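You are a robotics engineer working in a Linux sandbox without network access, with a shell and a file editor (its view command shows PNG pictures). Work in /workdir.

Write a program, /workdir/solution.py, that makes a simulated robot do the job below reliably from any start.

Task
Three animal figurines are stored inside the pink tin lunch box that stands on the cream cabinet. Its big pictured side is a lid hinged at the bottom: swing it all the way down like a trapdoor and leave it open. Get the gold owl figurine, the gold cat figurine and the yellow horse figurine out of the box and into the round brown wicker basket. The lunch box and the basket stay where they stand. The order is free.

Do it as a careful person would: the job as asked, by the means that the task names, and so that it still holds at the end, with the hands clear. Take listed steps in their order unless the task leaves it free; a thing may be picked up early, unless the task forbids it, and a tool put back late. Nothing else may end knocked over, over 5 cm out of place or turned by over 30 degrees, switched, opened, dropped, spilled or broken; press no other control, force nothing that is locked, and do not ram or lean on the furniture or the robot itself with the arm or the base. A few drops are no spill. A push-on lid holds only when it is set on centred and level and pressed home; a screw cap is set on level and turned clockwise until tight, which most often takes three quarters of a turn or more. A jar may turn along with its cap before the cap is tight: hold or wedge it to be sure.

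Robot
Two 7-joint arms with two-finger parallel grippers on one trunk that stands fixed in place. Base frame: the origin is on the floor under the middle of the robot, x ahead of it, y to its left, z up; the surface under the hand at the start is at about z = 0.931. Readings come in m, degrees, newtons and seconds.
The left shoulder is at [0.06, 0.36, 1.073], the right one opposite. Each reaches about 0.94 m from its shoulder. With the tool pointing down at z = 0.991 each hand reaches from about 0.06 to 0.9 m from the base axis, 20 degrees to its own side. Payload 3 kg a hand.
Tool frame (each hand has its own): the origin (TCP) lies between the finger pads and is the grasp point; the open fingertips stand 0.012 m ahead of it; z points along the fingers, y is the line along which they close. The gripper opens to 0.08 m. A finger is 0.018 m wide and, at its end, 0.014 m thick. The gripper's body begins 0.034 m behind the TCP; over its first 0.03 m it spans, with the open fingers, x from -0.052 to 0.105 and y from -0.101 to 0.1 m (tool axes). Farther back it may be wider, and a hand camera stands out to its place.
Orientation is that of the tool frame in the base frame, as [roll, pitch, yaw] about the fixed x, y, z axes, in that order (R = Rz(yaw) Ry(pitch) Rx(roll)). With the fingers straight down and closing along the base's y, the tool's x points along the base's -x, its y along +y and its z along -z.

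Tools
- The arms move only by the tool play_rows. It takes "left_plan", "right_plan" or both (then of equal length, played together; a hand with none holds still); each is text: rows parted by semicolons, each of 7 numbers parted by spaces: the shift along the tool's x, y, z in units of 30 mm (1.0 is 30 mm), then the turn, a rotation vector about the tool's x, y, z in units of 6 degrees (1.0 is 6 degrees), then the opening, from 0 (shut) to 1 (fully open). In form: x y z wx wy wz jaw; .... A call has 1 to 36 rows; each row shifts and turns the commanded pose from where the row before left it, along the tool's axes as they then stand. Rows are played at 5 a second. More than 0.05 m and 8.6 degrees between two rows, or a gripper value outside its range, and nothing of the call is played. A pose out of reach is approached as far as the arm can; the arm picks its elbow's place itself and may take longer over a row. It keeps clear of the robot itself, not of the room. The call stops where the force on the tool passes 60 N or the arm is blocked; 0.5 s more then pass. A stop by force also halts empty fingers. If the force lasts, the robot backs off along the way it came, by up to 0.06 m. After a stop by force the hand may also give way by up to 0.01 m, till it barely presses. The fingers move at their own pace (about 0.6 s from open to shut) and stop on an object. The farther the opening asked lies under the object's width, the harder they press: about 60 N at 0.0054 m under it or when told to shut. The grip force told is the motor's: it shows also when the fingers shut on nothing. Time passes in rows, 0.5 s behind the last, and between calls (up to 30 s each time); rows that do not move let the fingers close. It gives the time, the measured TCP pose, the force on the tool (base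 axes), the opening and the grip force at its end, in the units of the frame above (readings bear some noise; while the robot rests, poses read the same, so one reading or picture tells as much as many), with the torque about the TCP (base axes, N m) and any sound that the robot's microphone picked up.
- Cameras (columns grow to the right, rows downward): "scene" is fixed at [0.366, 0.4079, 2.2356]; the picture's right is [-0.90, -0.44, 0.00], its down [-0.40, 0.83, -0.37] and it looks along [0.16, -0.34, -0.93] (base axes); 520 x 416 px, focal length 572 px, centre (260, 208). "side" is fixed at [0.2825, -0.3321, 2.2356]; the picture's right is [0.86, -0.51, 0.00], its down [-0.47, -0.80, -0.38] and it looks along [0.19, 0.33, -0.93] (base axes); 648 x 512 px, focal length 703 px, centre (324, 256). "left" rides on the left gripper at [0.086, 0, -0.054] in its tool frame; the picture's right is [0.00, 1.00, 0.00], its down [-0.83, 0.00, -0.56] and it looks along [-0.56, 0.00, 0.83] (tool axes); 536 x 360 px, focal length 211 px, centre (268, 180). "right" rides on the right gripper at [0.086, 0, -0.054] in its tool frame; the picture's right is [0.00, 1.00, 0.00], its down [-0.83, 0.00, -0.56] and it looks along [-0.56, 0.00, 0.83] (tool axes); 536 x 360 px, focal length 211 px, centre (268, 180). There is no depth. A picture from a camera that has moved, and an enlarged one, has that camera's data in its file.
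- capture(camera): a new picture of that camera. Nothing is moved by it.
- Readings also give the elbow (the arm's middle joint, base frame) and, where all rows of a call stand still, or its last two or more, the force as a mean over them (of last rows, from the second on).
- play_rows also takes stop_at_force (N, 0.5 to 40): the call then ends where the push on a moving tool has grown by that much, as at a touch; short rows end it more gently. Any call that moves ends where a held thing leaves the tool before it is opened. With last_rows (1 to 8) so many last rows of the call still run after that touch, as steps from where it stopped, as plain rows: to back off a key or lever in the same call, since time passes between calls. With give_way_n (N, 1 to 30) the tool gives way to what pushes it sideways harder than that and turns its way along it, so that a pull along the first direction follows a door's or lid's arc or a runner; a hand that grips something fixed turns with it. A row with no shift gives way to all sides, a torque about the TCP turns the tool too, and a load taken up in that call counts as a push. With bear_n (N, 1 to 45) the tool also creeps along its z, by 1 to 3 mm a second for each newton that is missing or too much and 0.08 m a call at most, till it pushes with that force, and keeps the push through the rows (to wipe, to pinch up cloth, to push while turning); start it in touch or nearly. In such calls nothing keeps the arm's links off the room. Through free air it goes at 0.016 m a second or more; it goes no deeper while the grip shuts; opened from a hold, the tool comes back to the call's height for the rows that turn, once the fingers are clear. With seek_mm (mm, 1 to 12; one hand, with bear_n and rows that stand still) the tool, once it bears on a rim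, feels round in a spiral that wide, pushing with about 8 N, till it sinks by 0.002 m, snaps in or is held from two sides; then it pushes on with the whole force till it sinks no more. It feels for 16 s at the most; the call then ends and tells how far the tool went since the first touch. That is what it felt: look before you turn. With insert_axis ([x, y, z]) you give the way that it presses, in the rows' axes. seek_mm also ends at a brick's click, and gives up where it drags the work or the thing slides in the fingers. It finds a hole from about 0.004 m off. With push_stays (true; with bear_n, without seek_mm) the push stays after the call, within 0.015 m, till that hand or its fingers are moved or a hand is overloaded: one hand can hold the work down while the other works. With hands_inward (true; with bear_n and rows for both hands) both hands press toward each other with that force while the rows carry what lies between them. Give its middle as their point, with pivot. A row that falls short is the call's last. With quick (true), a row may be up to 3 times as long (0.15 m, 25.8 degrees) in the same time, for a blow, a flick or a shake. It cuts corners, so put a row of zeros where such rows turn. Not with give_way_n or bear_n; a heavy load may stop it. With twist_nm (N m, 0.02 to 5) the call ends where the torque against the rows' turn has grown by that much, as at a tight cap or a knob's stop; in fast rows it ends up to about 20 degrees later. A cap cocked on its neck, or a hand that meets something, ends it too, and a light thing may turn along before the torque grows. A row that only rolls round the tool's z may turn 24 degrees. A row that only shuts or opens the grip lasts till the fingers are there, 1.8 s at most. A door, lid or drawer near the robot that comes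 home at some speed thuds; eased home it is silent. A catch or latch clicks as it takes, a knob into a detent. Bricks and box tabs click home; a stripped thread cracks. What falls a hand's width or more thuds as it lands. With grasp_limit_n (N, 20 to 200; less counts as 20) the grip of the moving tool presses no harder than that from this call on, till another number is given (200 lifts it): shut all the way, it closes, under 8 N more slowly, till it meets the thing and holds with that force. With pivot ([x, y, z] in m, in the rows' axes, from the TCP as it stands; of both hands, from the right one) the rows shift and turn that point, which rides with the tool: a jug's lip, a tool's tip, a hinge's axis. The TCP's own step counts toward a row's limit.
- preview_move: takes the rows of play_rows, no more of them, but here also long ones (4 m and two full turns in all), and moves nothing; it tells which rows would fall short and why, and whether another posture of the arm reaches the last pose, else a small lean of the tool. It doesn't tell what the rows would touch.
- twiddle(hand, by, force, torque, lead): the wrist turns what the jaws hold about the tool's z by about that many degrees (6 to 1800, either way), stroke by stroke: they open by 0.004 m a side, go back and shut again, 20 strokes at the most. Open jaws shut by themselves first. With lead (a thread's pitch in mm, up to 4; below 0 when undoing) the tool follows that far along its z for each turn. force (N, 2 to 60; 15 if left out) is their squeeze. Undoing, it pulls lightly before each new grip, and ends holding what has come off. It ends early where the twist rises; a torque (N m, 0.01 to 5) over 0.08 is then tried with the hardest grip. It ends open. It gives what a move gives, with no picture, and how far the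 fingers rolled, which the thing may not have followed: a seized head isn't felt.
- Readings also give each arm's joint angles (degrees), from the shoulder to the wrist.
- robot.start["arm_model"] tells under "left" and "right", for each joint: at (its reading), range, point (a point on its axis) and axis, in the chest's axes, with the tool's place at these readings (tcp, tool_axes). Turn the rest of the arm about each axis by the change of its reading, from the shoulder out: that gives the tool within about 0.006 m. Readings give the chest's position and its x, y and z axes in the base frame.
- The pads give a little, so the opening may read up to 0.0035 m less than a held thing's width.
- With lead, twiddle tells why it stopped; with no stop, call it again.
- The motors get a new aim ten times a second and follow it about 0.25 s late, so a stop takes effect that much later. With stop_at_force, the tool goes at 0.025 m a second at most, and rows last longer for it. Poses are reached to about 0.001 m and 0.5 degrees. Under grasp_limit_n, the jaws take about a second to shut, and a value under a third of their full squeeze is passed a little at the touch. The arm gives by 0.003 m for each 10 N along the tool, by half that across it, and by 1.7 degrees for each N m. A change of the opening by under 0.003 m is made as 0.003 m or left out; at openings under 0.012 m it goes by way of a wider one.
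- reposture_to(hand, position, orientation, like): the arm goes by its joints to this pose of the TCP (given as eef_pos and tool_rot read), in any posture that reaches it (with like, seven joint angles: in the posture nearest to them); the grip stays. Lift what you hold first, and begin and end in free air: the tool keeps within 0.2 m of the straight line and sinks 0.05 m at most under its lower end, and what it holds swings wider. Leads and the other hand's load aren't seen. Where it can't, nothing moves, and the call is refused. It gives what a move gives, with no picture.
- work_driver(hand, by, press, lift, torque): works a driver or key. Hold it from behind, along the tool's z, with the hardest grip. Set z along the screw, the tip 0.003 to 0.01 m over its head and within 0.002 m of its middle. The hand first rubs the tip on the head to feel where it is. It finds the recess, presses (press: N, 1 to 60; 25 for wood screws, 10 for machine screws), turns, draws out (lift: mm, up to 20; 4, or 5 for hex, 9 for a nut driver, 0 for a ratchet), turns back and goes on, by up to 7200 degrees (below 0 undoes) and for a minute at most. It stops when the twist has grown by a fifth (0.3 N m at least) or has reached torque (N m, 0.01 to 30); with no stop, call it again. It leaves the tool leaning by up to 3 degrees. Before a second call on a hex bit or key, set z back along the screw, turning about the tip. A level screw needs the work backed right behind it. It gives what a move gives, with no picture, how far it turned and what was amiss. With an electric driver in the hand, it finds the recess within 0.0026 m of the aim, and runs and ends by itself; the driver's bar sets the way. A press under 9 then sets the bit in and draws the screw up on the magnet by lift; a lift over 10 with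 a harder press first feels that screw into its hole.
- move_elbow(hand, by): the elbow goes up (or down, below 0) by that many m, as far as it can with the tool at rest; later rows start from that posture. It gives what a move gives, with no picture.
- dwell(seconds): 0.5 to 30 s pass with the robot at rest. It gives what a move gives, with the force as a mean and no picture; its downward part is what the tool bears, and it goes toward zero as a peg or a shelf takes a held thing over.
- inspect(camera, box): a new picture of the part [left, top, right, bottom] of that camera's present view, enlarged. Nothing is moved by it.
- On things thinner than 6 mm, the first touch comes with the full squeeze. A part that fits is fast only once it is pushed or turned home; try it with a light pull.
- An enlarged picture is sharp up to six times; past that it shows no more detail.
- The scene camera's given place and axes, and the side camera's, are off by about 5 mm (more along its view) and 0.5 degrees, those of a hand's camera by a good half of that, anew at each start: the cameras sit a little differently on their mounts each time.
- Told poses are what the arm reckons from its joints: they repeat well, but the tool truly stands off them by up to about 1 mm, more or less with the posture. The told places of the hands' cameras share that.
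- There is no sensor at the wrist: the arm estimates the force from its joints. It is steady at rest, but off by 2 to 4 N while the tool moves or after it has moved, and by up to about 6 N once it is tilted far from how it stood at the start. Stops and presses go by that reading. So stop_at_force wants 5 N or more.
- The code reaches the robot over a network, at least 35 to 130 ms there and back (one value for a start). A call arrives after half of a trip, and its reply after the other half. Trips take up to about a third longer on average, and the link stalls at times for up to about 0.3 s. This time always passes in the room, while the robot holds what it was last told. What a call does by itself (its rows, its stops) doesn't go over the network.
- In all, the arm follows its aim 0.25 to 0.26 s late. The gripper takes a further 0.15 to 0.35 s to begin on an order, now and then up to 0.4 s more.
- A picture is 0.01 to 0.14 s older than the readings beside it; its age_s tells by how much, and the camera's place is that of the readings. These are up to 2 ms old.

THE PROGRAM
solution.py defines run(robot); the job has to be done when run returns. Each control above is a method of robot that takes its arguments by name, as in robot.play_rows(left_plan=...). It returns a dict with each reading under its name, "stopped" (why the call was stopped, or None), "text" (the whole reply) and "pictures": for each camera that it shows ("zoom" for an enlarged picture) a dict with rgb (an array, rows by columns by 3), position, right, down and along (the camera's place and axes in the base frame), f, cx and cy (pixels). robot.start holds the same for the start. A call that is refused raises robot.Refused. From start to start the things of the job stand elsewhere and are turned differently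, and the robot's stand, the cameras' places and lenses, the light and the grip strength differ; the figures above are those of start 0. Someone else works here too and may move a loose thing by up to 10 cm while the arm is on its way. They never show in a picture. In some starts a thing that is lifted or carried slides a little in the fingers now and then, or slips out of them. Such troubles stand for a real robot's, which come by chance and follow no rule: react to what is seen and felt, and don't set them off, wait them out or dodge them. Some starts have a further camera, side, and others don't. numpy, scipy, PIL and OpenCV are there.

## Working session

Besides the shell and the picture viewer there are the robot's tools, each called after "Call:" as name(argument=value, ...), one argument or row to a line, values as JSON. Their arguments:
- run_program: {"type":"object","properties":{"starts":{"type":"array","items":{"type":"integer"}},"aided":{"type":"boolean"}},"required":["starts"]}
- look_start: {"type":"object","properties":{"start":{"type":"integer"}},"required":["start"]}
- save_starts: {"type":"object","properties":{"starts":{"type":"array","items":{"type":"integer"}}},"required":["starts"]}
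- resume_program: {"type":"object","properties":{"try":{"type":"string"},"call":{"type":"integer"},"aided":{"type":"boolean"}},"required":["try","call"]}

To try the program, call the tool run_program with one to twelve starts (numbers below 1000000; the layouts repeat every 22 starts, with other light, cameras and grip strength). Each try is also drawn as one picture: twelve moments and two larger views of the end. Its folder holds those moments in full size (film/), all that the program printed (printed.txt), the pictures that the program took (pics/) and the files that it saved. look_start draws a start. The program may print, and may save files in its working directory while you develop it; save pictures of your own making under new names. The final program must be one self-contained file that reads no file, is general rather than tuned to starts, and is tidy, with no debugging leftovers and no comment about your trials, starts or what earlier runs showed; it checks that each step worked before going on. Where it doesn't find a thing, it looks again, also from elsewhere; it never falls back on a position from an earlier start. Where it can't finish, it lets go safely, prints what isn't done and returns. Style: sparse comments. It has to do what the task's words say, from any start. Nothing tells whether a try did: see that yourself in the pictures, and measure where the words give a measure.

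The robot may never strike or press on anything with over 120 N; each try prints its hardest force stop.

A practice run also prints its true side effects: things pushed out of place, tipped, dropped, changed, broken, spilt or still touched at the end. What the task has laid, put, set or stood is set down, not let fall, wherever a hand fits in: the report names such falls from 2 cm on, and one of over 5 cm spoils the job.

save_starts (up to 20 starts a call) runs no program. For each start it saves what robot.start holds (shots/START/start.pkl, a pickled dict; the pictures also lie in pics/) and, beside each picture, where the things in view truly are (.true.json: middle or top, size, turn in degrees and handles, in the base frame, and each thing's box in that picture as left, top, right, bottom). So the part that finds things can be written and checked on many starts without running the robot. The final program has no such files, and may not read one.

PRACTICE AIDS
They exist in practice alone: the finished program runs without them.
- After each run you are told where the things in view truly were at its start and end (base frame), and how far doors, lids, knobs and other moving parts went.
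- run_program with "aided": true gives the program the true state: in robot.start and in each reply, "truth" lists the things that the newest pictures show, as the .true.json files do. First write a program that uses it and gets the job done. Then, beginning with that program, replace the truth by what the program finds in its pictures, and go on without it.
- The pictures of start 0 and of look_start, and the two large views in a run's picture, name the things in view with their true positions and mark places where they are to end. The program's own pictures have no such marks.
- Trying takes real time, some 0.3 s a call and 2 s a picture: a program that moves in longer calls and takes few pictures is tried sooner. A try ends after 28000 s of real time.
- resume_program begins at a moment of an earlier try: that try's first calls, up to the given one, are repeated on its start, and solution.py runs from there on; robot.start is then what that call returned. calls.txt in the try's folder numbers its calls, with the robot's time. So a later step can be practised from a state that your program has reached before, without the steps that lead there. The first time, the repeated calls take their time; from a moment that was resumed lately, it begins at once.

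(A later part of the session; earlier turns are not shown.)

```bash
cd /workdir; cat > summ.py <<'E'
import pickle,json,glob,os
for s in sorted(int(x) for x in os.listdir('shots')):
    d=pickle.load(open(f'shots/{s}/start.pkl','rb'))
    T={}
    for f in glob.glob(f'shots/{s}/pics/*.true.json'):
        for t in json.load(open(f))['things']:
            T.setdefault(t['name'],t)
    l=T['lunch box lid']
    print(s,list(d['pictures']),d['left_eef_pos'],d['right_eef_pos'],[ (p['f'],p['rgb'].shape[:2]) for p in d['pictures'].values()], d['pictures']['scene']['position'])
    print('   lid',l['pivot'],l['axis'],l['now'],l['handles'],l['centre'],l['shut_open'])
    for n in T:
        if n!='lunch box lid': t=T[n];print('   ',n,t['centre'],t.get('size'),t.get('yaw'),t.get('tilt'),t.get('foot_top_z'))
E
python3 summ.py
```

```text
0 ['scene', 'right', 'left', 'side'] [0.4203, 0.2426, 1.3042] [0.5351, -0.1585, 1.3311] [(571.5, (416, 520)), (211.0, (360, 536)), (211.0, (360, 536)), (703.4, (512, 648))] [0.366  0.4079 2.2356]
   lid [0.733, 0.187, 0.936] [-0.03, -1.0, 0.0] 7.0 [[0.706, 0.188, 1.096]] [0.722, 0.187, 1.021] [0.0, 90.0]
    owl figurine [0.759, 0.251, 0.976] [0.043, 0.041, 0.084] -92.0 0 [0.934, 1.018]
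    wicker basket [0.591, -0.178, 0.978] [0.162, 0.158, 0.094] 177.0 0 [0.931, 1.024]
    horse figurine [0.765, 0.186, 0.972] [0.043, 0.064, 0.077] -92.0 0 [0.934, 1.01]
    cat figurine [0.756, 0.121, 0.979] [0.048, 0.046, 0.091] -92.0 0 [0.934, 1.024]
    paperback book [0.538, 0.475, 1.064] [0.108, 0.021, 0.176] -2.0 0 [0.976, 1.151]
1 ['scene', 'right', 'left', 'side'] [0.4265, 0.2925, 1.3316] [0.5729, -0.1958, 1.3211] [(527.9, (416, 520)), (211.0, (360, 536)), (211.0, (360, 536)), (660.7, (512, 648))] [0.3666 0.0635 1.9516]
   lid [0.706, 0.132, 0.932] [-0.11, -0.99, 0.0] 7.0 [[0.679, 0.135, 1.094]] [0.695, 0.133, 1.018] [0.0, 90.0]
    owl figurine [0.737, 0.194, 0.971] [0.042, 0.04, 0.082] -96.0 0 [0.93, 1.012]
    wicker basket [0.615, -0.194, 0.975] [0.168, 0.164, 0.097] 30.0 0 [0.927, 1.024]
    horse figurine [0.738, 0.128, 0.968] [0.042, 0.063, 0.075] -96.0 0 [0.93, 1.005]
    cat figurine [0.723, 0.064, 0.974] [0.047, 0.045, 0.089] -96.0 0 [0.93, 1.019]
    compact disc case [0.632, 0.572, 1.307] [0.152, 0.01, 0.119] -99.0 90 [1.302, 1.312]
    paperback book [0.602, 0.498, 1.06] [0.108, 0.021, 0.176] -6.0 0 [0.972, 1.148]
2 ['scene', 'right', 'left', 'side'] [0.4369, 0.2802, 1.2494] [0.51, -0.1263, 1.2522] [(571.5, (416, 520)), (211.0, (360, 536)), (211.0, (360, 536)), (703.4, (512, 648))] [0.1597 0.1372 2.2331]
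   lid [0.592, 0.171, 0.93] [0.07, -1.0, 0.0] 7.0 [[0.565, 0.169, 1.092]] [0.581, 0.17, 1.016] [0.0, 90.0]
    owl figurine [0.612, 0.237, 0.97] [0.043, 0.041, 0.085] -86.0 0 [0.928, 1.012]
    wicker basket [0.551, -0.086, 0.975] [0.167, 0.163, 0.101] -165.0 0 [0.925, 1.025]
    horse figurine [0.625, 0.173, 0.966] [0.043, 0.064, 0.077] -86.0 0 [0.928, 1.004]
    cat figurine [0.622, 0.107, 0.973] [0.049, 0.046, 0.091] -86.0 0 [0.928, 1.019]
    paperback book [0.527, 0.52, 1.058] [0.107, 0.02, 0.177] 4.0 0 [0.97, 1.146]
    lunch box [0.638, 0.174, 1.029] [0.217, 0.087, 0.209] -86.0 0 [0.925, 1.133]
3 ['scene', 'right', 'left', 'side'] [0.3736, 0.3094, 1.2695] [0.48, -0.0705, 1.2898] [(383.3, (416, 520)), (211.0, (360, 536)), (211.0, (360, 536)), (650.5, (512, 648))] [0.3722 0.1089 1.941 ]
   lid [0.634, 0.225, 0.944] [0.01, -1.0, 0.0] 7.2 [[0.606, 0.225, 1.108]] [0.623, 0.225, 1.031] [0.0, 90.0]
    owl figurine [0.658, 0.29, 0.982] [0.041, 0.039, 0.08] -90.0 0 [0.942, 1.022]
    wicker basket [0.823, -0.026, 0.986] [0.165, 0.161, 0.093] -151.0 0 [0.939, 1.032]
    horse figurine [0.659, 0.225, 0.978] [0.041, 0.061, 0.073] -90.0 0 [0.942, 1.015]
    cat figurine [0.659, 0.16, 0.985] [0.046, 0.044, 0.086] -90.0 0 [0.942, 1.028]
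    paperback book [0.542, 0.577, 1.071] [0.105, 0.02, 0.174] 0.0 0 [0.984, 1.158]
    lunch box [0.68, 0.225, 1.045] [0.219, 0.088, 0.211] -90.0 0 [0.939, 1.15]
4 ['scene', 'right', 'left', 'side'] [0.4458, 0.1917, 1.3281] [0.6382, -0.2176, 1.2386] [(571.5, (416, 520)), (211.0, (360, 536)), (211.0, (360, 536)), (703.4, (512, 648))] [0.4114 0.2965 2.2418]
   lid [0.778, 0.037, 0.93] [-0.08, -1.0, 0.0] 7.0 [[0.751, 0.039, 1.094]] [0.767, 0.038, 1.017] [0.0, 90.0]
    owl figurine [0.808, 0.1, 0.971] [0.044, 0.042, 0.086] -94.0 0 [0.928, 1.014]
    wicker basket [0.761, -0.239, 0.972] [0.165, 0.161, 0.095] -166.0 0 [0.925, 1.02]
    horse figurine [0.811, 0.035, 0.967] [0.044, 0.066, 0.078] -94.0 0 [0.928, 1.006]
    cat figurine [0.799, -0.029, 0.974] [0.05, 0.047, 0.093] -94.0 0 [0.928, 1.021]
    lunch box [0.824, 0.034, 1.03] [0.218, 0.087, 0.21] -94.0 0 [0.925, 1.135]
    paperback book [0.608, 0.463, 1.052] [0.107, 0.022, 0.165] -4.0 0 [0.97, 1.135]
5 ['scene', 'right', 'left', 'side'] [0.467, 0.2274, 1.2889] [0.5263, -0.215, 1.2939] [(392.3, (416, 520)), (211.0, (360, 536)), (211.0, (360, 536)), (645.0, (512, 648))] [0.2813 0.0758 1.8932]
   lid [0.548, 0.091, 0.935] [-0.07, -1.0, 0.0] 7.0 [[0.522, 0.093, 1.09]] [0.537, 0.092, 1.018] [0.0, 90.0]
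    owl figurine [0.575, 0.154, 0.975] [0.043, 0.04, 0.083] -94.0 0 [0.933, 1.017]
    wicker basket [0.602, -0.223, 0.978] [0.165, 0.16, 0.095] 134.0 0 [0.93, 1.025]
    horse figurine [0.578, 0.089, 0.971] [0.043, 0.063, 0.076] -94.0 0 [0.933, 1.009]
    cat figurine [0.567, 0.024, 0.978] [0.048, 0.046, 0.09] -94.0 0 [0.933, 1.023]
    lunch box [0.591, 0.088, 1.03] [0.207, 0.083, 0.199] -94.0 0 [0.93, 1.13]
    paperback book [0.532, 0.493, 1.063] [0.103, 0.02, 0.176] -4.0 0 [0.975, 1.151]
6 ['scene', 'right', 'left', 'side'] [0.3988, 0.2764, 1.2947] [0.4684, -0.1275, 1.3103] [(517.6, (416, 520)), (211.0, (360, 536)), (211.0, (360, 536)), (640.9, (512, 648))] [0.2776 0.2235 1.8845]
   lid [0.603, 0.111, 0.93] [-0.06, -1.0, 0.0] 7.0 [[0.576, 0.113, 1.091]] [0.592, 0.112, 1.015] [0.0, 90.0]
    owl figurine [0.631, 0.175, 0.97] [0.043, 0.041, 0.084] -94.0 0 [0.928, 1.012]
    wicker basket [0.491, -0.219, 0.975] [0.157, 0.153, 0.1] 17.0 0 [0.925, 1.024]
    horse figurine [0.635, 0.109, 0.966] [0.043, 0.064, 0.076] -94.0 0 [0.928, 1.004]
    cat figurine [0.623, 0.045, 0.973] [0.048, 0.046, 0.09] -94.0 0 [0.928, 1.018]
    compact disc case [0.617, 0.541, 1.276] [0.154, 0.011, 0.121] -95.0 90 [1.27, 1.281]
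    paperback book [0.591, 0.466, 1.057] [0.104, 0.022, 0.174] -4.0 0 [0.97, 1.144]
    lunch box [0.648, 0.109, 1.028] [0.215, 0.086, 0.207] -94.0 0 [0.925, 1.132]
7 ['scene', 'right', 'left', 'side'] [0.4437, 0.1948, 1.2641] [0.514, -0.1312, 1.2919] [(571.5, (416, 520)), (211.0, (360, 536)), (211.0, (360, 536)), (613.1, (512, 648))] [ 0.4949 -0.1454  1.9412]
   lid [0.845, 0.091, 0.927] [-0.07, -1.0, 0.0] 7.0 [[0.819, 0.093, 1.087]] [0.835, 0.092, 1.012] [0.0, 90.0]
    owl figurine [0.874, 0.154, 0.965] [0.041, 0.039, 0.08] -94.0 0 [0.925, 1.005]
    wicker basket [0.81, -0.243, 0.97] [0.163, 0.159, 0.095] 4.0 0 [0.922, 1.017]
    horse figurine [0.877, 0.089, 0.962] [0.041, 0.061, 0.073] -94.0 0 [0.925, 0.998]
    cat figurine [0.864, 0.025, 0.968] [0.046, 0.044, 0.086] -94.0 0 [0.925, 1.011]
    paperback book [0.621, 0.461, 1.052] [0.103, 0.02, 0.17] -4.0 0 [0.967, 1.137]
8 ['scene', 'right', 'left', 'side'] [0.3809, 0.3006, 1.2791] [0.6161, -0.0858, 1.2435] [(571.5, (416, 520)), (211.0, (360, 536)), (211.0, (360, 536)), (694.4, (512, 648))] [ 0.3753 -0.1196  2.28  ]
   lid [0.716, 0.277, 0.932] [0.08, -1.0, 0.0] 7.0 [[0.69, 0.275, 1.093]] [0.706, 0.277, 1.018] [0.0, 90.0]
    owl figurine [0.735, 0.344, 0.972] [0.042, 0.04, 0.082] -86.0 0 [0.93, 1.013]
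    wicker basket [0.849, -0.07, 0.975] [0.167, 0.163, 0.095] -46.0 0 [0.927, 1.022]
    horse figurine [0.748, 0.28, 0.968] [0.042, 0.063, 0.075] -86.0 0 [0.93, 1.005]
    cat figurine [0.745, 0.214, 0.975] [0.047, 0.045, 0.089] -86.0 0 [0.93, 1.019]
    paperback book [0.492, 0.55, 1.057] [0.103, 0.022, 0.17] 4.0 0 [0.972, 1.142]
9 ['scene', 'right', 'left', 'side'] [0.4512, 0.2633, 1.2462] [0.6027, -0.1967, 1.2503] [(465.7, (416, 520)), (211.0, (360, 536)), (211.0, (360, 536)), (631.2, (512, 648))] [0.4575 0.1491 1.9011]
   lid [0.723, 0.105, 0.933] [-0.03, -1.0, 0.0] 7.0 [[0.697, 0.106, 1.091]] [0.713, 0.106, 1.017] [0.0, 90.0]
    owl figurine [0.749, 0.169, 0.973] [0.044, 0.041, 0.085] -92.0 0 [0.931, 1.016]
    wicker basket [0.691, -0.188, 0.978] [0.161, 0.157, 0.1] 18.0 0 [0.928, 1.028]
    horse figurine [0.754, 0.104, 0.97] [0.044, 0.065, 0.078] -92.0 0 [0.931, 1.008]
    cat figurine [0.746, 0.04, 0.977] [0.049, 0.047, 0.092] -92.0 0 [0.931, 1.023]
    paperback book [0.571, 0.464, 1.062] [0.106, 0.021, 0.177] -2.0 0 [0.973, 1.15]
    lunch box [0.767, 0.104, 1.029] [0.211, 0.084, 0.203] -92.0 0 [0.928, 1.131]
10 ['scene', 'right', 'left', 'side'] [0.3781, 0.3043, 1.2983] [0.5635, -0.0991, 1.2793] [(571.5, (416, 520)), (211.0, (360, 536)), (211.0, (360, 536)), (583.6, (512, 648))] [0.1391 0.7262 2.0249]
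   lid [0.585, 0.215, 0.938] [0.04, -1.0, 0.0] 7.0 [[0.56, 0.213, 1.092]] [0.575, 0.214, 1.02] [0.0, 90.0]
    owl figurine [0.605, 0.28, 0.977] [0.042, 0.04, 0.082] -88.0 0 [0.936, 1.018]
    wicker basket [0.846, -0.091, 0.983] [0.167, 0.162, 0.1] -147.0 0 [0.934, 1.033]
    horse figurine [0.615, 0.216, 0.974] [0.042, 0.062, 0.075] -88.0 0 [0.936, 1.011]
    cat figurine [0.612, 0.151, 0.981] [0.047, 0.045, 0.088] -88.0 0 [0.936, 1.025]
    compact disc case [0.541, 0.643, 1.314] [0.142, 0.01, 0.126] -91.0 90 [1.309, 1.32]
    paperback book [0.522, 0.565, 1.064] [0.104, 0.022, 0.171] 2.0 0 [0.979, 1.149]
    lunch box [0.628, 0.216, 1.032] [0.205, 0.082, 0.197] -88.0 0 [0.934, 1.131]
11 ['scene', 'right', 'left', 'side'] [0.4006, 0.2733, 1.2982] [0.586, -0.1918, 1.2801] [(571.0, (416, 520)), (211.0, (360, 536)), (211.0, (360, 536)), (703.4, (512, 648))] [0.4916 0.2664 1.9294]
   lid [0.85, 0.191, 0.93] [-0.03, -1.0, 0.0] 7.0 [[0.824, 0.192, 1.09]] [0.839, 0.191, 1.015] [0.0, 90.0]
    owl figurine [0.876, 0.255, 0.969] [0.042, 0.04, 0.082] -92.0 0 [0.928, 1.01]
    wicker basket [0.775, -0.11, 0.972] [0.166, 0.162, 0.093] -139.0 0 [0.925, 1.018]
    horse figurine [0.882, 0.19, 0.965] [0.042, 0.063, 0.075] -92.0 0 [0.928, 1.003]
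    cat figurine [0.872, 0.125, 0.972] [0.047, 0.045, 0.088] -92.0 0 [0.928, 1.016]
    paperback book [0.591, 0.551, 1.056] [0.106, 0.021, 0.171] -2.0 0 [0.97, 1.141]
12 ['scene', 'right', 'left', 'side'] [0.4338, 0.2165, 1.2425] [0.6113, -0.2359, 1.2873] [(455.8, (416, 520)), (211.0, (360, 536)), (211.0, (360, 536)), (703.4, (512, 648))] [0.4979 0.2    1.9088]
   lid [0.773, 0.083, 0.937] [-0.06, -1.0, 0.0] 7.0 [[0.746, 0.085, 1.098]] [0.762, 0.084, 1.022] [0.0, 90.0]
    owl figurine [0.801, 0.147, 0.976] [0.042, 0.04, 0.081] -93.0 0 [0.935, 1.016]
    wicker basket [0.855, -0.146, 0.982] [0.161, 0.157, 0.099] -13.0 0 [0.932, 1.031]
    horse figurine [0.805, 0.081, 0.972] [0.042, 0.062, 0.074] -93.0 0 [0.935, 1.009]
    cat figurine [0.793, 0.017, 0.979] [0.047, 0.044, 0.088] -93.0 0 [0.935, 1.023]
    paperback book [0.594, 0.482, 1.063] [0.108, 0.021, 0.171] -3.0 0 [0.977, 1.148]
13 ['scene', 'right', 'left', 'side'] [0.3388, 0.3477, 1.341] [0.4852, -0.0021, 1.2577] [(571.5, (416, 520)), (211.0, (360, 536)), (211.0, (360, 536)), (703.4, (512, 648))] [0.3784 0.2858 1.9403]
   lid [0.675, 0.255, 0.939] [0.11, -0.99, 0.0] 7.0 [[0.648, 0.252, 1.099]] [0.664, 0.254, 1.024] [0.0, 90.0]
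    owl figurine [0.691, 0.322, 0.979] [0.043, 0.041, 0.084] -84.0 0 [0.937, 1.021]
    wicker basket [0.614, -0.055, 0.982] [0.158, 0.154, 0.095] 62.0 0 [0.935, 1.03]
    horse figurine [0.706, 0.258, 0.976] [0.043, 0.064, 0.076] -84.0 0 [0.937, 1.014]
    cat figurine [0.707, 0.193, 0.983] [0.048, 0.046, 0.09] -84.0 0 [0.937, 1.028]
    compact disc case [0.481, 0.665, 1.315] [0.143, 0.01, 0.132] -87.0 90 [1.31, 1.321]
    paperback book [0.468, 0.587, 1.065] [0.104, 0.021, 0.171] 6.0 0 [0.98, 1.151]
    lunch box [0.719, 0.26, 1.037] [0.213, 0.085, 0.205] -84.0 0 [0.935, 1.14]
14 ['scene', 'right', 'left', 'side'] [0.466, 0.2358, 1.2552] [0.4973, -0.195, 1.2888] [(518.8, (416, 520)), (211.0, (360, 536)), (211.0, (360, 536)), (703.4, (512, 648))] [0.4914 0.2527 1.8835]
   lid [0.778, 0.08, 0.929] [-0.09, -1.0, 0.0] 7.0 [[0.752, 0.083, 1.09]] [0.767, 0.081, 1.014] [0.0, 90.0]
    owl figurine [0.808, 0.143, 0.97] [0.044, 0.042, 0.086] -95.0 0 [0.927, 1.013]
    wicker basket [0.583, -0.144, 0.972] [0.16, 0.156, 0.096] 159.0 0 [0.924, 1.02]
    horse figurine [0.81, 0.077, 0.966] [0.044, 0.065, 0.078] -95.0 0 [0.927, 1.005]
    cat figurine [0.798, 0.013, 0.973] [0.049, 0.047, 0.092] -95.0 0 [0.927, 1.019]
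    paperback book [0.606, 0.42, 1.056] [0.104, 0.021, 0.175] -5.0 0 [0.969, 1.144]
15 ['scene', 'right', 'left', 'side'] [0.4348, 0.2149, 1.3268] [0.5011, -0.1657, 1.2685] [(571.5, (416, 520)), (211.0, (360, 536)), (211.0, (360, 536)), (703.4, (512, 648))] [0.1531 0.1062 2.2353]
   lid [0.628, 0.129, 0.93] [0.0, -1.0, 0.0] 7.0 [[0.601, 0.129, 1.091]] [0.617, 0.129, 1.016] [0.0, 90.0]
    owl figurine [0.651, 0.194, 0.97] [0.043, 0.041, 0.084] -90.0 0 [0.928, 1.012]
    wicker basket [0.547, -0.125, 0.975] [0.162, 0.158, 0.1] 159.0 0 [0.925, 1.025]
    horse figurine [0.66, 0.129, 0.966] [0.043, 0.064, 0.076] -90.0 0 [0.928, 1.004]
    cat figurine [0.652, 0.064, 0.973] [0.048, 0.046, 0.09] -90.0 0 [0.928, 1.018]
    compact disc case [0.605, 0.559, 1.275] [0.146, 0.01, 0.117] -91.0 90 [1.27, 1.28]
    lunch box [0.673, 0.129, 1.029] [0.215, 0.086, 0.207] -90.0 0 [0.925, 1.132]
    paperback book [0.584, 0.482, 1.053] [0.108, 0.021, 0.165] 0.0 0 [0.97, 1.135]
16 ['scene', 'right', 'left', 'side'] [0.3959, 0.2804, 1.2768] [0.4595, -0.1553, 1.3252] [(532.8, (416, 520)), (211.0, (360, 536)), (211.0, (360, 536)), (660.1, (512, 648))] [0.3164 0.005  1.9019]
   lid [0.663, 0.125, 0.931] [-0.01, -1.0, 0.0] 7.0 [[0.637, 0.126, 1.09]] [0.652, 0.126, 1.015] [0.0, 90.0]
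    owl figurine [0.687, 0.19, 0.971] [0.043, 0.04, 0.083] -90.0 0 [0.929, 1.012]
    wicker basket [0.653, -0.167, 0.974] [0.16, 0.156, 0.097] 17.0 0 [0.926, 1.023]
    horse figurine [0.695, 0.125, 0.967] [0.043, 0.063, 0.076] -90.0 0 [0.929, 1.005]
    cat figurine [0.687, 0.06, 0.974] [0.048, 0.045, 0.09] -90.0 0 [0.929, 1.019]
    paperback book [0.564, 0.479, 1.055] [0.11, 0.021, 0.167] 0.0 0 [0.971, 1.138]
    lunch box [0.707, 0.125, 1.028] [0.212, 0.085, 0.204] -90.0 0 [0.926, 1.13]
17 ['scene', 'right', 'left', 'side'] [0.3968, 0.2798, 1.2876] [0.4958, -0.1901, 1.2774] [(571.5, (416, 520)), (211.0, (360, 536)), (211.0, (360, 536)), (703.4, (512, 648))] [ 0.4296 -0.1408  1.9502]
   lid [0.781, 0.131, 0.941] [0.02, -1.0, 0.0] 7.0 [[0.756, 0.131, 1.097]] [0.771, 0.131, 1.024] [0.0, 90.0]
    owl figurine [0.803, 0.197, 0.979] [0.041, 0.039, 0.08] -89.0 0 [0.939, 1.019]
    wicker basket [0.806, -0.117, 0.986] [0.161, 0.157, 0.1] 44.0 0 [0.936, 1.036]
    horse figurine [0.812, 0.132, 0.975] [0.041, 0.061, 0.073] -89.0 0 [0.939, 1.012]
    cat figurine [0.806, 0.067, 0.982] [0.046, 0.044, 0.086] -89.0 0 [0.939, 1.025]
    paperback book [0.57, 0.542, 1.068] [0.108, 0.022, 0.175] 1.0 0 [0.981, 1.156]
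18 ['scene', 'right', 'left', 'side'] [0.3431, 0.3431, 1.2771] [0.5593, -0.028, 1.2614] [(466.2, (416, 520)), (211.0, (360, 536)), (211.0, (360, 536)), (703.4, (512, 648))] [0.3611 0.1455 1.9412]
   lid [0.699, 0.279, 0.926] [0.04, -1.0, 0.0] 7.0 [[0.673, 0.278, 1.083]] [0.688, 0.279, 1.009] [0.0, 90.0]
    owl figurine [0.719, 0.345, 0.967] [0.044, 0.042, 0.086] -88.0 0 [0.924, 1.01]
    wicker basket [0.625, -0.097, 0.971] [0.165, 0.16, 0.099] 177.0 0 [0.921, 1.021]
    horse figurine [0.729, 0.28, 0.963] [0.044, 0.066, 0.078] -88.0 0 [0.924, 1.002]
    cat figurine [0.726, 0.215, 0.97] [0.049, 0.047, 0.093] -88.0 0 [0.924, 1.017]
    compact disc case [0.501, 0.63, 1.271] [0.153, 0.01, 0.12] -89.0 90 [1.266, 1.276]
< truncated lines 149-168 >
...   owl figurine [0.75, 0.124, 0.969] [0.044, 0.042, 0.086] -95.0 0 [0.926, 1.012]
    wicker basket [0.561, -0.226, 0.971] [0.17, 0.165, 0.096] -168.0 0 [0.923, 1.019]
    horse figurine [0.753, 0.059, 0.965] [0.044, 0.065, 0.078] -95.0 0 [0.926, 1.004]
    cat figurine [0.742, -0.005, 0.972] [0.049, 0.047, 0.092] -95.0 0 [0.926, 1.018]
    lunch box [0.766, 0.058, 1.022] [0.206, 0.082, 0.198] -95.0 0 [0.923, 1.121]
22 ['scene', 'right', 'left', 'side'] [0.4229, 0.2363, 1.2542] [0.5877, -0.1375, 1.2485] [(571.5, (416, 520)), (211.0, (360, 536)), (211.0, (360, 536)), (703.4, (512, 648))] [0.4786 0.2732 1.9258]
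   lid [0.733, 0.187, 0.936] [-0.03, -1.0, 0.0] 7.0 [[0.706, 0.188, 1.096]] [0.722, 0.187, 1.021] [0.0, 90.0]
    owl figurine [0.759, 0.251, 0.976] [0.043, 0.041, 0.084] -92.0 0 [0.934, 1.018]
    wicker basket [0.591, -0.178, 0.978] [0.162, 0.158, 0.094] 177.0 0 [0.931, 1.024]
    horse figurine [0.765, 0.186, 0.972] [0.043, 0.064, 0.077] -92.0 0 [0.934, 1.01]
    cat figurine [0.756, 0.122, 0.979] [0.048, 0.046, 0.091] -92.0 0 [0.934, 1.024]
    paperback book [0.538, 0.475, 1.064] [0.108, 0.021, 0.176] -2.0 0 [0.976, 1.151]
    lunch box [0.778, 0.186, 1.034] [0.213, 0.085, 0.205] -92.0 0 [0.931, 1.136]
23 ['scene', 'right', 'left', 'side'] [0.4827, 0.2284, 1.256] [0.5297, -0.1184, 1.2604] [(490.7, (416, 520)), (211.0, (360, 536)), (211.0, (360, 536)), (703.4, (512, 648))] [ 0.4735 -0.1948  1.9511]
   lid [0.706, 0.132, 0.932] [-0.11, -0.99, 0.0] 7.0 [[0.679, 0.135, 1.094]] [0.695, 0.133, 1.018] [0.0, 90.0]
    owl figurine [0.737, 0.194, 0.971] [0.042, 0.04, 0.082] -96.0 0 [0.93, 1.012]
    wicker basket [0.615, -0.194, 0.975] [0.168, 0.164, 0.097] 30.0 0 [0.927, 1.024]
    horse figurine [0.738, 0.128, 0.968] [0.042, 0.063, 0.075] -96.0 0 [0.93, 1.005]
    cat figurine [0.723, 0.064, 0.974] [0.047, 0.045, 0.089] -96.0 0 [0.93, 1.019]
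    paperback book [0.602, 0.498, 1.06] [0.108, 0.021, 0.176] -6.0 0 [0.972, 1.148]
    lunch box [0.75, 0.127, 1.031] [0.216, 0.086, 0.208] -96.0 0 [0.927, 1.135]
24 ['scene', 'right', 'left', 'side'] [0.3693, 0.3149, 1.3019] [0.5399, -0.1442, 1.2685] [(504.8, (416, 520)), (211.0, (360, 536)), (211.0, (360, 536)), (631.0, (512, 648))] [0.3516 0.0926 1.9066]
   lid [0.592, 0.171, 0.93] [0.07, -1.0, 0.0] 7.0 [[0.565, 0.169, 1.092]] [0.581, 0.17, 1.016] [0.0, 90.0]
    owl figurine [0.612, 0.237, 0.97] [0.043, 0.041, 0.085] -86.0 0 [0.928, 1.012]
    wicker basket [0.551, -0.086, 0.975] [0.167, 0.163, 0.101] -165.0 0 [0.925, 1.025]
    horse figurine [0.625, 0.173, 0.966] [0.043, 0.064, 0.077] -86.0 0 [0.928, 1.004]
    cat figurine [0.622, 0.107, 0.973] [0.049, 0.046, 0.091] -86.0 0 [0.928, 1.019]
    compact disc case [0.543, 0.598, 1.298] [0.15, 0.011, 0.128] -88.0 90 [1.292, 1.303]
    paperback book [0.527, 0.52, 1.058] [0.107, 0.02, 0.177] 4.0 0 [0.97, 1.146]
    lunch box [0.638, 0.174, 1.029] [0.217, 0.087, 0.209] -86.0 0 [0.925, 1.133]
25 ['scene', 'right', 'left', 'side'] [0.4088, 0.3671, 1.3486] [0.4781, -0.0825, 1.2869] [(571.5, (416, 520)), (211.0, (360, 536)), (211.0, (360, 536)), (664.6, (512, 648))] [ 0.3034 -0.2459  2.2324]
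   lid [0.634, 0.225, 0.944] [0.01, -1.0, 0.0] 7.2 [[0.606, 0.225, 1.108]] [0.623, 0.225, 1.031] [0.0, 90.0]
    owl figurine [0.658, 0.29, 0.982] [0.041, 0.039, 0.08] -90.0 0 [0.942, 1.022]
    wicker basket [0.823, -0.026, 0.986] [0.165, 0.161, 0.093] -151.0 0 [0.939, 1.032]
    horse figurine [0.658, 0.225, 0.978] [0.041, 0.061, 0.073] -90.0 0 [0.942, 1.015]
    cat figurine [0.659, 0.16, 0.985] [0.046, 0.044, 0.086] -90.0 0 [0.942, 1.028]
    compact disc case [0.563, 0.654, 1.319] [0.136, 0.01, 0.127] -93.0 90 [1.314, 1.324]
    paperback book [0.542, 0.577, 1.071] [0.105, 0.02, 0.174] 0.0 0 [0.984, 1.158]
    lunch box [0.68, 0.225, 1.045] [0.219, 0.088, 0.211] -90.0 0 [0.939, 1.15]
26 ['scene', 'right', 'left', 'side'] [0.561, 0.1962, 1.2608] [0.6325, -0.2349, 1.2678] [(550.5, (416, 520)), (211.0, (360, 536)), (211.0, (360, 536)), (629.9, (512, 648))] [ 0.5721 -0.1467  1.9062]
   lid [0.778, 0.037, 0.93] [-0.08, -1.0, 0.0] 7.0 [[0.751, 0.039, 1.094]] [0.767, 0.038, 1.017] [0.0, 90.0]
    owl figurine [0.808, 0.1, 0.971] [0.044, 0.042, 0.086] -94.0 0 [0.928, 1.014]
    wicker basket [0.761, -0.239, 0.972] [0.165, 0.161, 0.095] -166.0 0 [0.925, 1.02]
    horse figurine [0.811, 0.035, 0.967] [0.044, 0.066, 0.078] -94.0 0 [0.928, 1.006]
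    cat figurine [0.799, -0.029, 0.974] [0.05, 0.047, 0.093] -94.0 0 [0.928, 1.021]
    lunch box [0.824, 0.034, 1.03] [0.218, 0.087, 0.21] -94.0 0 [0.925, 1.135]
    paperback book [0.616, 0.581, 1.052] [0.107, 0.022, 0.165] -4.0 0 [0.97, 1.135]
27 ['scene', 'right', 'left', 'side'] [0.4384, 0.208, 1.2836] [0.576, -0.2278, 1.3018] [(510.3, (416, 520)), (211.0, (360, 536)), (211.0, (360, 536)), (648.8, (512, 648))] [ 0.2332 -0.0035  1.8886]
   lid [0.548, 0.091, 0.935] [-0.07, -1.0, 0.0] 7.0 [[0.522, 0.093, 1.09]] [0.537, 0.092, 1.018] [0.0, 90.0]
    owl figurine [0.575, 0.154, 0.975] [0.043, 0.04, 0.083] -94.0 0 [0.933, 1.017]
    wicker basket [0.602, -0.223, 0.978] [0.165, 0.16, 0.095] 134.0 0 [0.93, 1.025]
    horse figurine [0.578, 0.089, 0.971] [0.043, 0.063, 0.076] -94.0 0 [0.933, 1.009]
    cat figurine [0.567, 0.025, 0.978] [0.048, 0.046, 0.09] -94.0 0 [0.933, 1.023]
    lunch box [0.591, 0.088, 1.03] [0.207, 0.083, 0.199] -94.0 0 [0.93, 1.13]
    paperback book [0.525, 0.447, 1.063] [0.103, 0.02, 0.176] -4.0 0 [0.975, 1.151]
28 ['scene', 'right', 'left', 'side'] [0.4706, 0.2808, 1.2439] [0.4732, -0.107, 1.3216] [(571.5, (416, 520)), (211.0, (360, 536)), (211.0, (360, 536)), (634.6, (512, 648))] [0.3468 0.145  1.9204]
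   lid [0.603, 0.111, 0.93] [-0.06, -1.0, 0.0] 7.0 [[0.576, 0.113, 1.091]] [0.592, 0.112, 1.015] [0.0, 90.0]
    owl figurine [0.631, 0.175, 0.97] [0.043, 0.041, 0.084] -94.0 0 [0.928, 1.012]
    wicker basket [0.491, -0.219, 0.975] [0.157, 0.153, 0.1] 17.0 0 [0.925, 1.024]
    horse figurine [0.635, 0.109, 0.966] [0.043, 0.064, 0.076] -94.0 0 [0.928, 1.004]
    cat figurine [0.623, 0.045, 0.973] [0.048, 0.046, 0.09] -94.0 0 [0.928, 1.018]
    paperback book [0.591, 0.466, 1.057] [0.104, 0.022, 0.174] -4.0 0 [0.97, 1.144]
    lunch box [0.648, 0.108, 1.028] [0.215, 0.086, 0.207] -94.0 0 [0.925, 1.132]
29 ['scene', 'right', 'left', 'side'] [0.4174, 0.2479, 1.2494] [0.5793, -0.2587, 1.289] [(522.2, (416, 520)), (211.0, (360, 536)), (211.0, (360, 536)), (609.1, (512, 648))] [0.5415 0.0325 1.9803]
   lid [0.845, 0.091, 0.927] [-0.07, -1.0, 0.0] 7.0 [[0.819, 0.093, 1.087]] [0.835, 0.092, 1.012] [0.0, 90.0]
    owl figurine [0.874, 0.154, 0.965] [0.041, 0.039, 0.08] -94.0 0 [0.925, 1.005]
    wicker basket [0.81, -0.243, 0.97] [0.163, 0.159, 0.095] 4.0 0 [0.922, 1.017]
    horse figurine [0.877, 0.089, 0.962] [0.041, 0.061, 0.073] -94.0 0 [0.925, 0.998]
    cat figurine [0.864, 0.025, 0.968] [0.046, 0.044, 0.086] -94.0 0 [0.925, 1.011]
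    paperback book [0.621, 0.461, 1.052] [0.103, 0.02, 0.17] -4.0 0 [0.967, 1.137]
30 ['scene', 'right', 'left', 'side'] [0.3753, 0.388, 1.3221] [0.5531, -0.0772, 1.2466] [(571.5, (416, 520)), (211.0, (360, 536)), (211.0, (360, 536)), (703.4, (512, 648))] [ 0.3318 -0.2179  2.3007]
   lid [0.716, 0.277, 0.932] [0.08, -1.0, 0.0] 7.0 [[0.69, 0.275, 1.093]] [0.706, 0.277, 1.018] [0.0, 90.0]
    owl figurine [0.735, 0.344, 0.972] [0.042, 0.04, 0.082] -86.0 0 [0.93, 1.013]
    wicker basket [0.849, -0.07, 0.975] [0.167, 0.163, 0.095] -46.0 0 [0.927, 1.022]
    horse figurine [0.748, 0.28, 0.968] [0.042, 0.063, 0.075] -86.0 0 [0.93, 1.005]
    cat figurine [0.745, 0.214, 0.975] [0.047, 0.045, 0.089] -86.0 0 [0.93, 1.019]
    compact disc case [0.508, 0.629, 1.307] [0.151, 0.01, 0.135] -89.0 90 [1.302, 1.312]
    paperback book [0.492, 0.55, 1.057] [0.103, 0.022, 0.17] 4.0 0 [0.972, 1.142]
31 ['scene', 'right', 'left', 'side'] [0.5468, 0.2512, 1.3002] [0.5798, -0.2289, 1.3119] [(494.3, (416, 520)), (211.0, (360, 536)), (211.0, (360, 536)), (703.4, (512, 648))] [0.3862 0.2242 1.8666]
   lid [0.723, 0.105, 0.933] [-0.03, -1.0, 0.0] 7.0 [[0.697, 0.106, 1.091]] [0.713, 0.106, 1.017] [0.0, 90.0]
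    owl figurine [0.749, 0.169, 0.973] [0.044, 0.041, 0.085] -92.0 0 [0.931, 1.016]
    wicker basket [0.691, -0.188, 0.978] [0.161, 0.157, 0.1] 18.0 0 [0.928, 1.028]
    horse figurine [0.754, 0.104, 0.97] [0.044, 0.065, 0.078] -92.0 0 [0.931, 1.008]
    cat figurine [0.746, 0.04, 0.977] [0.049, 0.047, 0.092] -92.0 0 [0.931, 1.023]
    compact disc case [0.595, 0.54, 1.297] [0.145, 0.01, 0.134] -93.0 90 [1.292, 1.302]
    paperback book [0.571, 0.533, 1.062] [0.106, 0.021, 0.177] -2.0 0 [0.973, 1.15]
    lunch box [0.767, 0.104, 1.029] [0.211, 0.084, 0.203] -92.0 0 [0.928, 1.131]
32 ['scene', 'right', 'left', 'side'] [0.3943, 0.2825, 1.306] [0.4108, -0.0139, 1.3349] [(545.3, (416, 520)), (211.0, (360, 536)), (211.0, (360, 536)), (610.3, (512, 648))] [0.2081 0.0807 2.2854]
   lid [0.585, 0.215, 0.938] [0.04, -1.0, 0.0] 7.0 [[0.56, 0.213, 1.092]] [0.575, 0.214, 1.02] [0.0, 90.0]
    owl figurine [0.605, 0.28, 0.977] [0.042, 0.04, 0.082] -88.0 0 [0.936, 1.018]
    wicker basket [0.846, -0.091, 0.983] [0.167, 0.162, 0.1] -147.0 0 [0.934, 1.033]
    horse figurine [0.615, 0.216, 0.974] [0.042, 0.062, 0.075] -88.0 0 [0.936, 1.011]
    cat figurine [0.612, 0.151, 0.981] [0.047, 0.045, 0.088] -88.0 0 [0.936, 1.025]
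    lunch box [0.628, 0.216, 1.032] [0.205, 0.082, 0.197] -88.0 0 [0.934, 1.131]
    paperback book [0.522, 0.565, 1.064] [0.104, 0.022, 0.171] 2.0 0 [0.979, 1.149]
33 ['scene', 'right', 'left', 'side'] [0.3895, 0.2887, 1.3282] [0.5263, -0.098, 1.3323] [(535.1, (416, 520)), (211.0, (360, 536)), (211.0, (360, 536)), (699.3, (512, 648))] [ 0.5455 -0.1241  1.9864]
   lid [0.85, 0.191, 0.93] [-0.03, -1.0, 0.0] 7.0 [[0.824, 0.192, 1.09]] [0.839, 0.191, 1.015] [0.0, 90.0]
    owl figurine [0.876, 0.255, 0.969] [0.042, 0.04, 0.082] -92.0 0 [0.928, 1.01]
    wicker basket [0.775, -0.11, 0.972] [0.166, 0.162, 0.093] -139.0 0 [0.925, 1.018]
    horse figurine [0.882, 0.19, 0.965] [0.042, 0.063, 0.075] -92.0 0 [0.928, 1.003]
    cat figurine [0.872, 0.125, 0.972] [0.047, 0.045, 0.088] -92.0 0 [0.928, 1.016]
    compact disc case [0.615, 0.628, 1.305] [0.145, 0.01, 0.129] -95.0 90 [1.3, 1.31]
    paperback book [0.591, 0.551, 1.056] [0.106, 0.021, 0.171] -2.0 0 [0.97, 1.141]
34 ['scene', 'right', 'left', 'side'] [0.4787, 0.1853, 1.2645] [0.5135, -0.2179, 1.3456] [(545.4, (416, 520)), (211.0, (360, 536)), (211.0, (360, 536)), (642.5, (512, 648))] [ 0.5056 -0.1608  1.8909]
   lid [0.773, 0.083, 0.937] [-0.06, -1.0, 0.0] 7.0 [[0.746, 0.085, 1.098]] [0.762, 0.084, 1.022] [0.0, 90.0]
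    owl figurine [0.801, 0.147, 0.976] [0.042, 0.04, 0.081] -93.0 0 [0.935, 1.016]
    wicker basket [0.855, -0.146, 0.982] [0.161, 0.157, 0.099] -13.0 0 [0.932, 1.031]
    horse figurine [0.805, 0.081, 0.972] [0.042, 0.062, 0.074] -93.0 0 [0.935, 1.009]
    cat figurine [0.793, 0.017, 0.979] [0.047, 0.044, 0.088] -93.0 0 [0.935, 1.023]
    paperback book [0.594, 0.482, 1.063] [0.108, 0.021, 0.171] -3.0 0 [0.977, 1.148]
    lunch box [0.818, 0.08, 1.035] [0.215, 0.086, 0.207] -93.0 0 [0.932, 1.139]
35 ['scene', 'right', 'left', 'side'] [0.392, 0.3471, 1.2953] [0.557, -0.025, 1.2558] [(571.5, (416, 520)), (211.0, (360, 536)), (211.0, (360, 536)), (681.9, (512, 648))] [ 0.2981 -0.0537  2.2624]
   lid [0.675, 0.255, 0.939] [0.11, -0.99, 0.0] 7.0 [[0.648, 0.252, 1.099]] [0.664, 0.254, 1.024] [0.0, 90.0]
    owl figurine [0.691, 0.322, 0.979] [0.043, 0.041, 0.084] -84.0 0 [0.937, 1.021]
    wicker basket [0.614, -0.055, 0.982] [0.158, 0.154, 0.095] 62.0 0 [0.935, 1.03]
    horse figurine [0.706, 0.258, 0.976] [0.043, 0.064, 0.076] -84.0 0 [0.937, 1.014]
    cat figurine [0.707, 0.193, 0.983] [0.048, 0.046, 0.09] -84.0 0 [0.937, 1.028]
    paperback book [0.468, 0.587, 1.065] [0.104, 0.021, 0.171] 6.0 0 [0.98, 1.151]
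    lunch box [0.719, 0.26, 1.037] [0.213, 0.085, 0.205] -84.0 0 [0.935, 1.14]
36 ['scene', 'right', 'left', 'side'] [0.4427, 0.1989, 1.2429] [0.5214, -0.1557, 1.2518] [(571.5, (416, 520)), (211.0, (360, 536)), (211.0, (360, 536)), (703.4, (512, 648))] [0.4599 0.0358 1.9324]
   lid [0.778, 0.08, 0.929] [-0.09, -1.0, 0.0] 7.0 [[0.752, 0.083, 1.09]] [0.767, 0.081, 1.014] [0.0, 90.0]
    owl figurine [0.808, 0.143, 0.97] [0.044, 0.042, 0.086] -95.0 0 [0.927, 1.013]
    wicker basket [0.583, -0.144, 0.972] [0.16, 0.156, 0.096] 159.0 0 [0.924, 1.02]
    horse figurine [0.81, 0.077, 0.966] [0.044, 0.065, 0.078] -95.0 0 [0.927, 1.005]
    cat figurine [0.798, 0.013, 0.973] [0.049, 0.047, 0.092] -95.0 0 [0.927, 1.019]
    paperback book [0.606, 0.42, 1.056] [0.104, 0.021, 0.175] -5.0 0 [0.969, 1.144]
37 ['scene', 'right', 'left', 'side'] [0.4178, 0.2467, 1.2773] [0.511, -0.1147, 1.2432] [(571.5, (416, 520)), (211.0, (360, 536)), (211.0, (360, 536)), (703.4, (512, 648))] [0.3758 0.2664 1.8767]
   lid [0.628, 0.129, 0.93] [0.0, -1.0, 0.0] 7.0 [[0.601, 0.129, 1.091]] [0.617, 0.129, 1.016] [0.0, 90.0]
    owl figurine [0.652, 0.194, 0.97] [0.043, 0.041, 0.084] -90.0 0 [0.928, 1.012]
    wicker basket [0.547, -0.125, 0.975] [0.162, 0.158, 0.1] 159.0 0 [0.925, 1.025]
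    horse figurine [0.66, 0.129, 0.966] [0.043, 0.064, 0.076] -90.0 0 [0.928, 1.004]
    cat figurine [0.652, 0.064, 0.973] [0.048, 0.046, 0.09] -90.0 0 [0.928, 1.018]
    paperback book [0.584, 0.482, 1.053] [0.108, 0.021, 0.165] 0.0 0 [0.97, 1.135]
    lunch box [0.673, 0.129, 1.029] [0.215, 0.086, 0.207] -90.0 0 [0.925, 1.132]
38 ['scene', 'right', 'left', 'side'] [0.4312, 0.2228, 1.316] [0.4771, -0.0849, 1.2621] [(571.5, (416, 520)), (211.0, (360, 536)), (211.0, (360, 536)), (601.1, (512, 648))] [ 0.2487 -0.071   2.2511]
   lid [0.663, 0.125, 0.931] [-0.01, -1.0, 0.0] 7.0 [[0.637, 0.126, 1.09]] [0.652, 0.126, 1.015] [0.0, 90.0]
    owl figurine [0.687, 0.19, 0.971] [0.043, 0.04, 0.083] -90.0 0 [0.929, 1.012]
    wicker basket [0.653, -0.167, 0.974] [0.16, 0.156, 0.097] 17.0 0 [0.926, 1.023]
    horse figurine [0.695, 0.125, 0.967] [0.043, 0.063, 0.076] -90.0 0 [0.929, 1.005]
    cat figurine [0.687, 0.06, 0.974] [0.048, 0.045, 0.09] -90.0 0 [0.929, 1.019]
    paperback book [0.564, 0.479, 1.055] [0.11, 0.021, 0.167] 0.0 0 [0.971, 1.138]
    lunch box [0.707, 0.125, 1.028] [0.212, 0.085, 0.204] -90.0 0 [0.926, 1.13]
39 ['scene', 'right', 'left', 'side'] [0.3933, 0.2831, 1.2876] [0.5785, -0.1584, 1.2692] [(554.3, (416, 520)), (211.0, (360, 536)), (211.0, (360, 536)), (703.4, (512, 648))] [0.4529 0.2843 1.9348]
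   lid [0.781, 0.131, 0.941] [0.02, -1.0, 0.0] 7.0 [[0.755, 0.131, 1.097]] [0.771, 0.131, 1.024] [0.0, 90.0]
    owl figurine [0.803, 0.197, 0.979] [0.041, 0.039, 0.08] -89.0 0 [0.939, 1.019]
    wicker basket [0.806, -0.117, 0.986] [0.161, 0.157, 0.1] 44.0 0 [0.936, 1.036]
    horse figurine [0.812, 0.132, 0.975] [0.041, 0.061, 0.073] -89.0 0 [0.939, 1.012]
    cat figurine [0.806, 0.067, 0.982] [0.046, 0.044, 0.086] -89.0 0 [0.939, 1.025]
    paperback book [0.57, 0.542, 1.068] [0.108, 0.022, 0.175] 1.0 0 [0.981, 1.156]
```

```bash
cd /workdir; mkdir -p v; cat > mont.py <<'E'
import sys,cv2,numpy as np
def mont(files,out,cols,scale=1.0):
    ims=[cv2.imread(f) if isinstance(f,str) else f for f in files]
    h=max(i.shape[0] for i in ims);w=max(i.shape[1] for i in ims)
    rows=(len(ims)+cols-1)//cols
    M=np.zeros((rows*h,cols*w,3),np.uint8)
    for k,i in enumerate(ims): M[k//cols*h:k//cols*h+i.shape[0],k%cols*w:k%cols*w+i.shape[1]]=i
    if scale!=1: M=cv2.resize(M,None,fx=scale,fy=scale,interpolation=cv2.INTER_AREA if scale<1 else cv2.INTER_CUBIC)
    cv2.imwrite(out,M)
if __name__=='__main__':
    mont(sys.argv[4:],sys.argv[1],int(sys.argv[2]),float(sys.argv[3]))
E
python3 mont.py v/a.png 4 0.8 shots/{1,2,3,5,7,8,10,11,12,13,18,21}/pics/000_scene.png; python3 mont.py v/b.png 4 0.8 shots/{1,2,3,5,7,8,10,11,12,13,18,21}/pics/000_left.png; python3 summ.py | grep -A5 -E '^(19|20|21) ' | grep -E 'lid|basket'
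```

```text
   lid [0.766, -0.334, 0.937] [-0.62, -0.79, 0.0] 7.0 [[0.745, -0.318, 1.095]] [0.758, -0.327, 1.021] [0.0, 90.0]
    wicker basket [0.461, -0.486, 0.982] [0.159, 0.155, 0.1] -142.0 0 [0.932, 1.032]
   lid [0.663, 0.189, 0.938] [0.0, -1.0, 0.0] 7.1 [[0.637, 0.189, 1.095]] [0.652, 0.189, 1.021] [0.0, 90.0]
    wicker basket [0.667, -0.104, 0.98] [0.169, 0.165, 0.093] -36.0 0 [0.933, 1.026]
   lid [0.723, 0.061, 0.928] [-0.08, -1.0, 0.0] 7.0 [[0.697, 0.063, 1.082]] [0.712, 0.062, 1.01] [0.0, 90.0]
    wicker basket [0.561, -0.226, 0.971] [0.17, 0.165, 0.096] -168.0 0 [0.923, 1.019]
```

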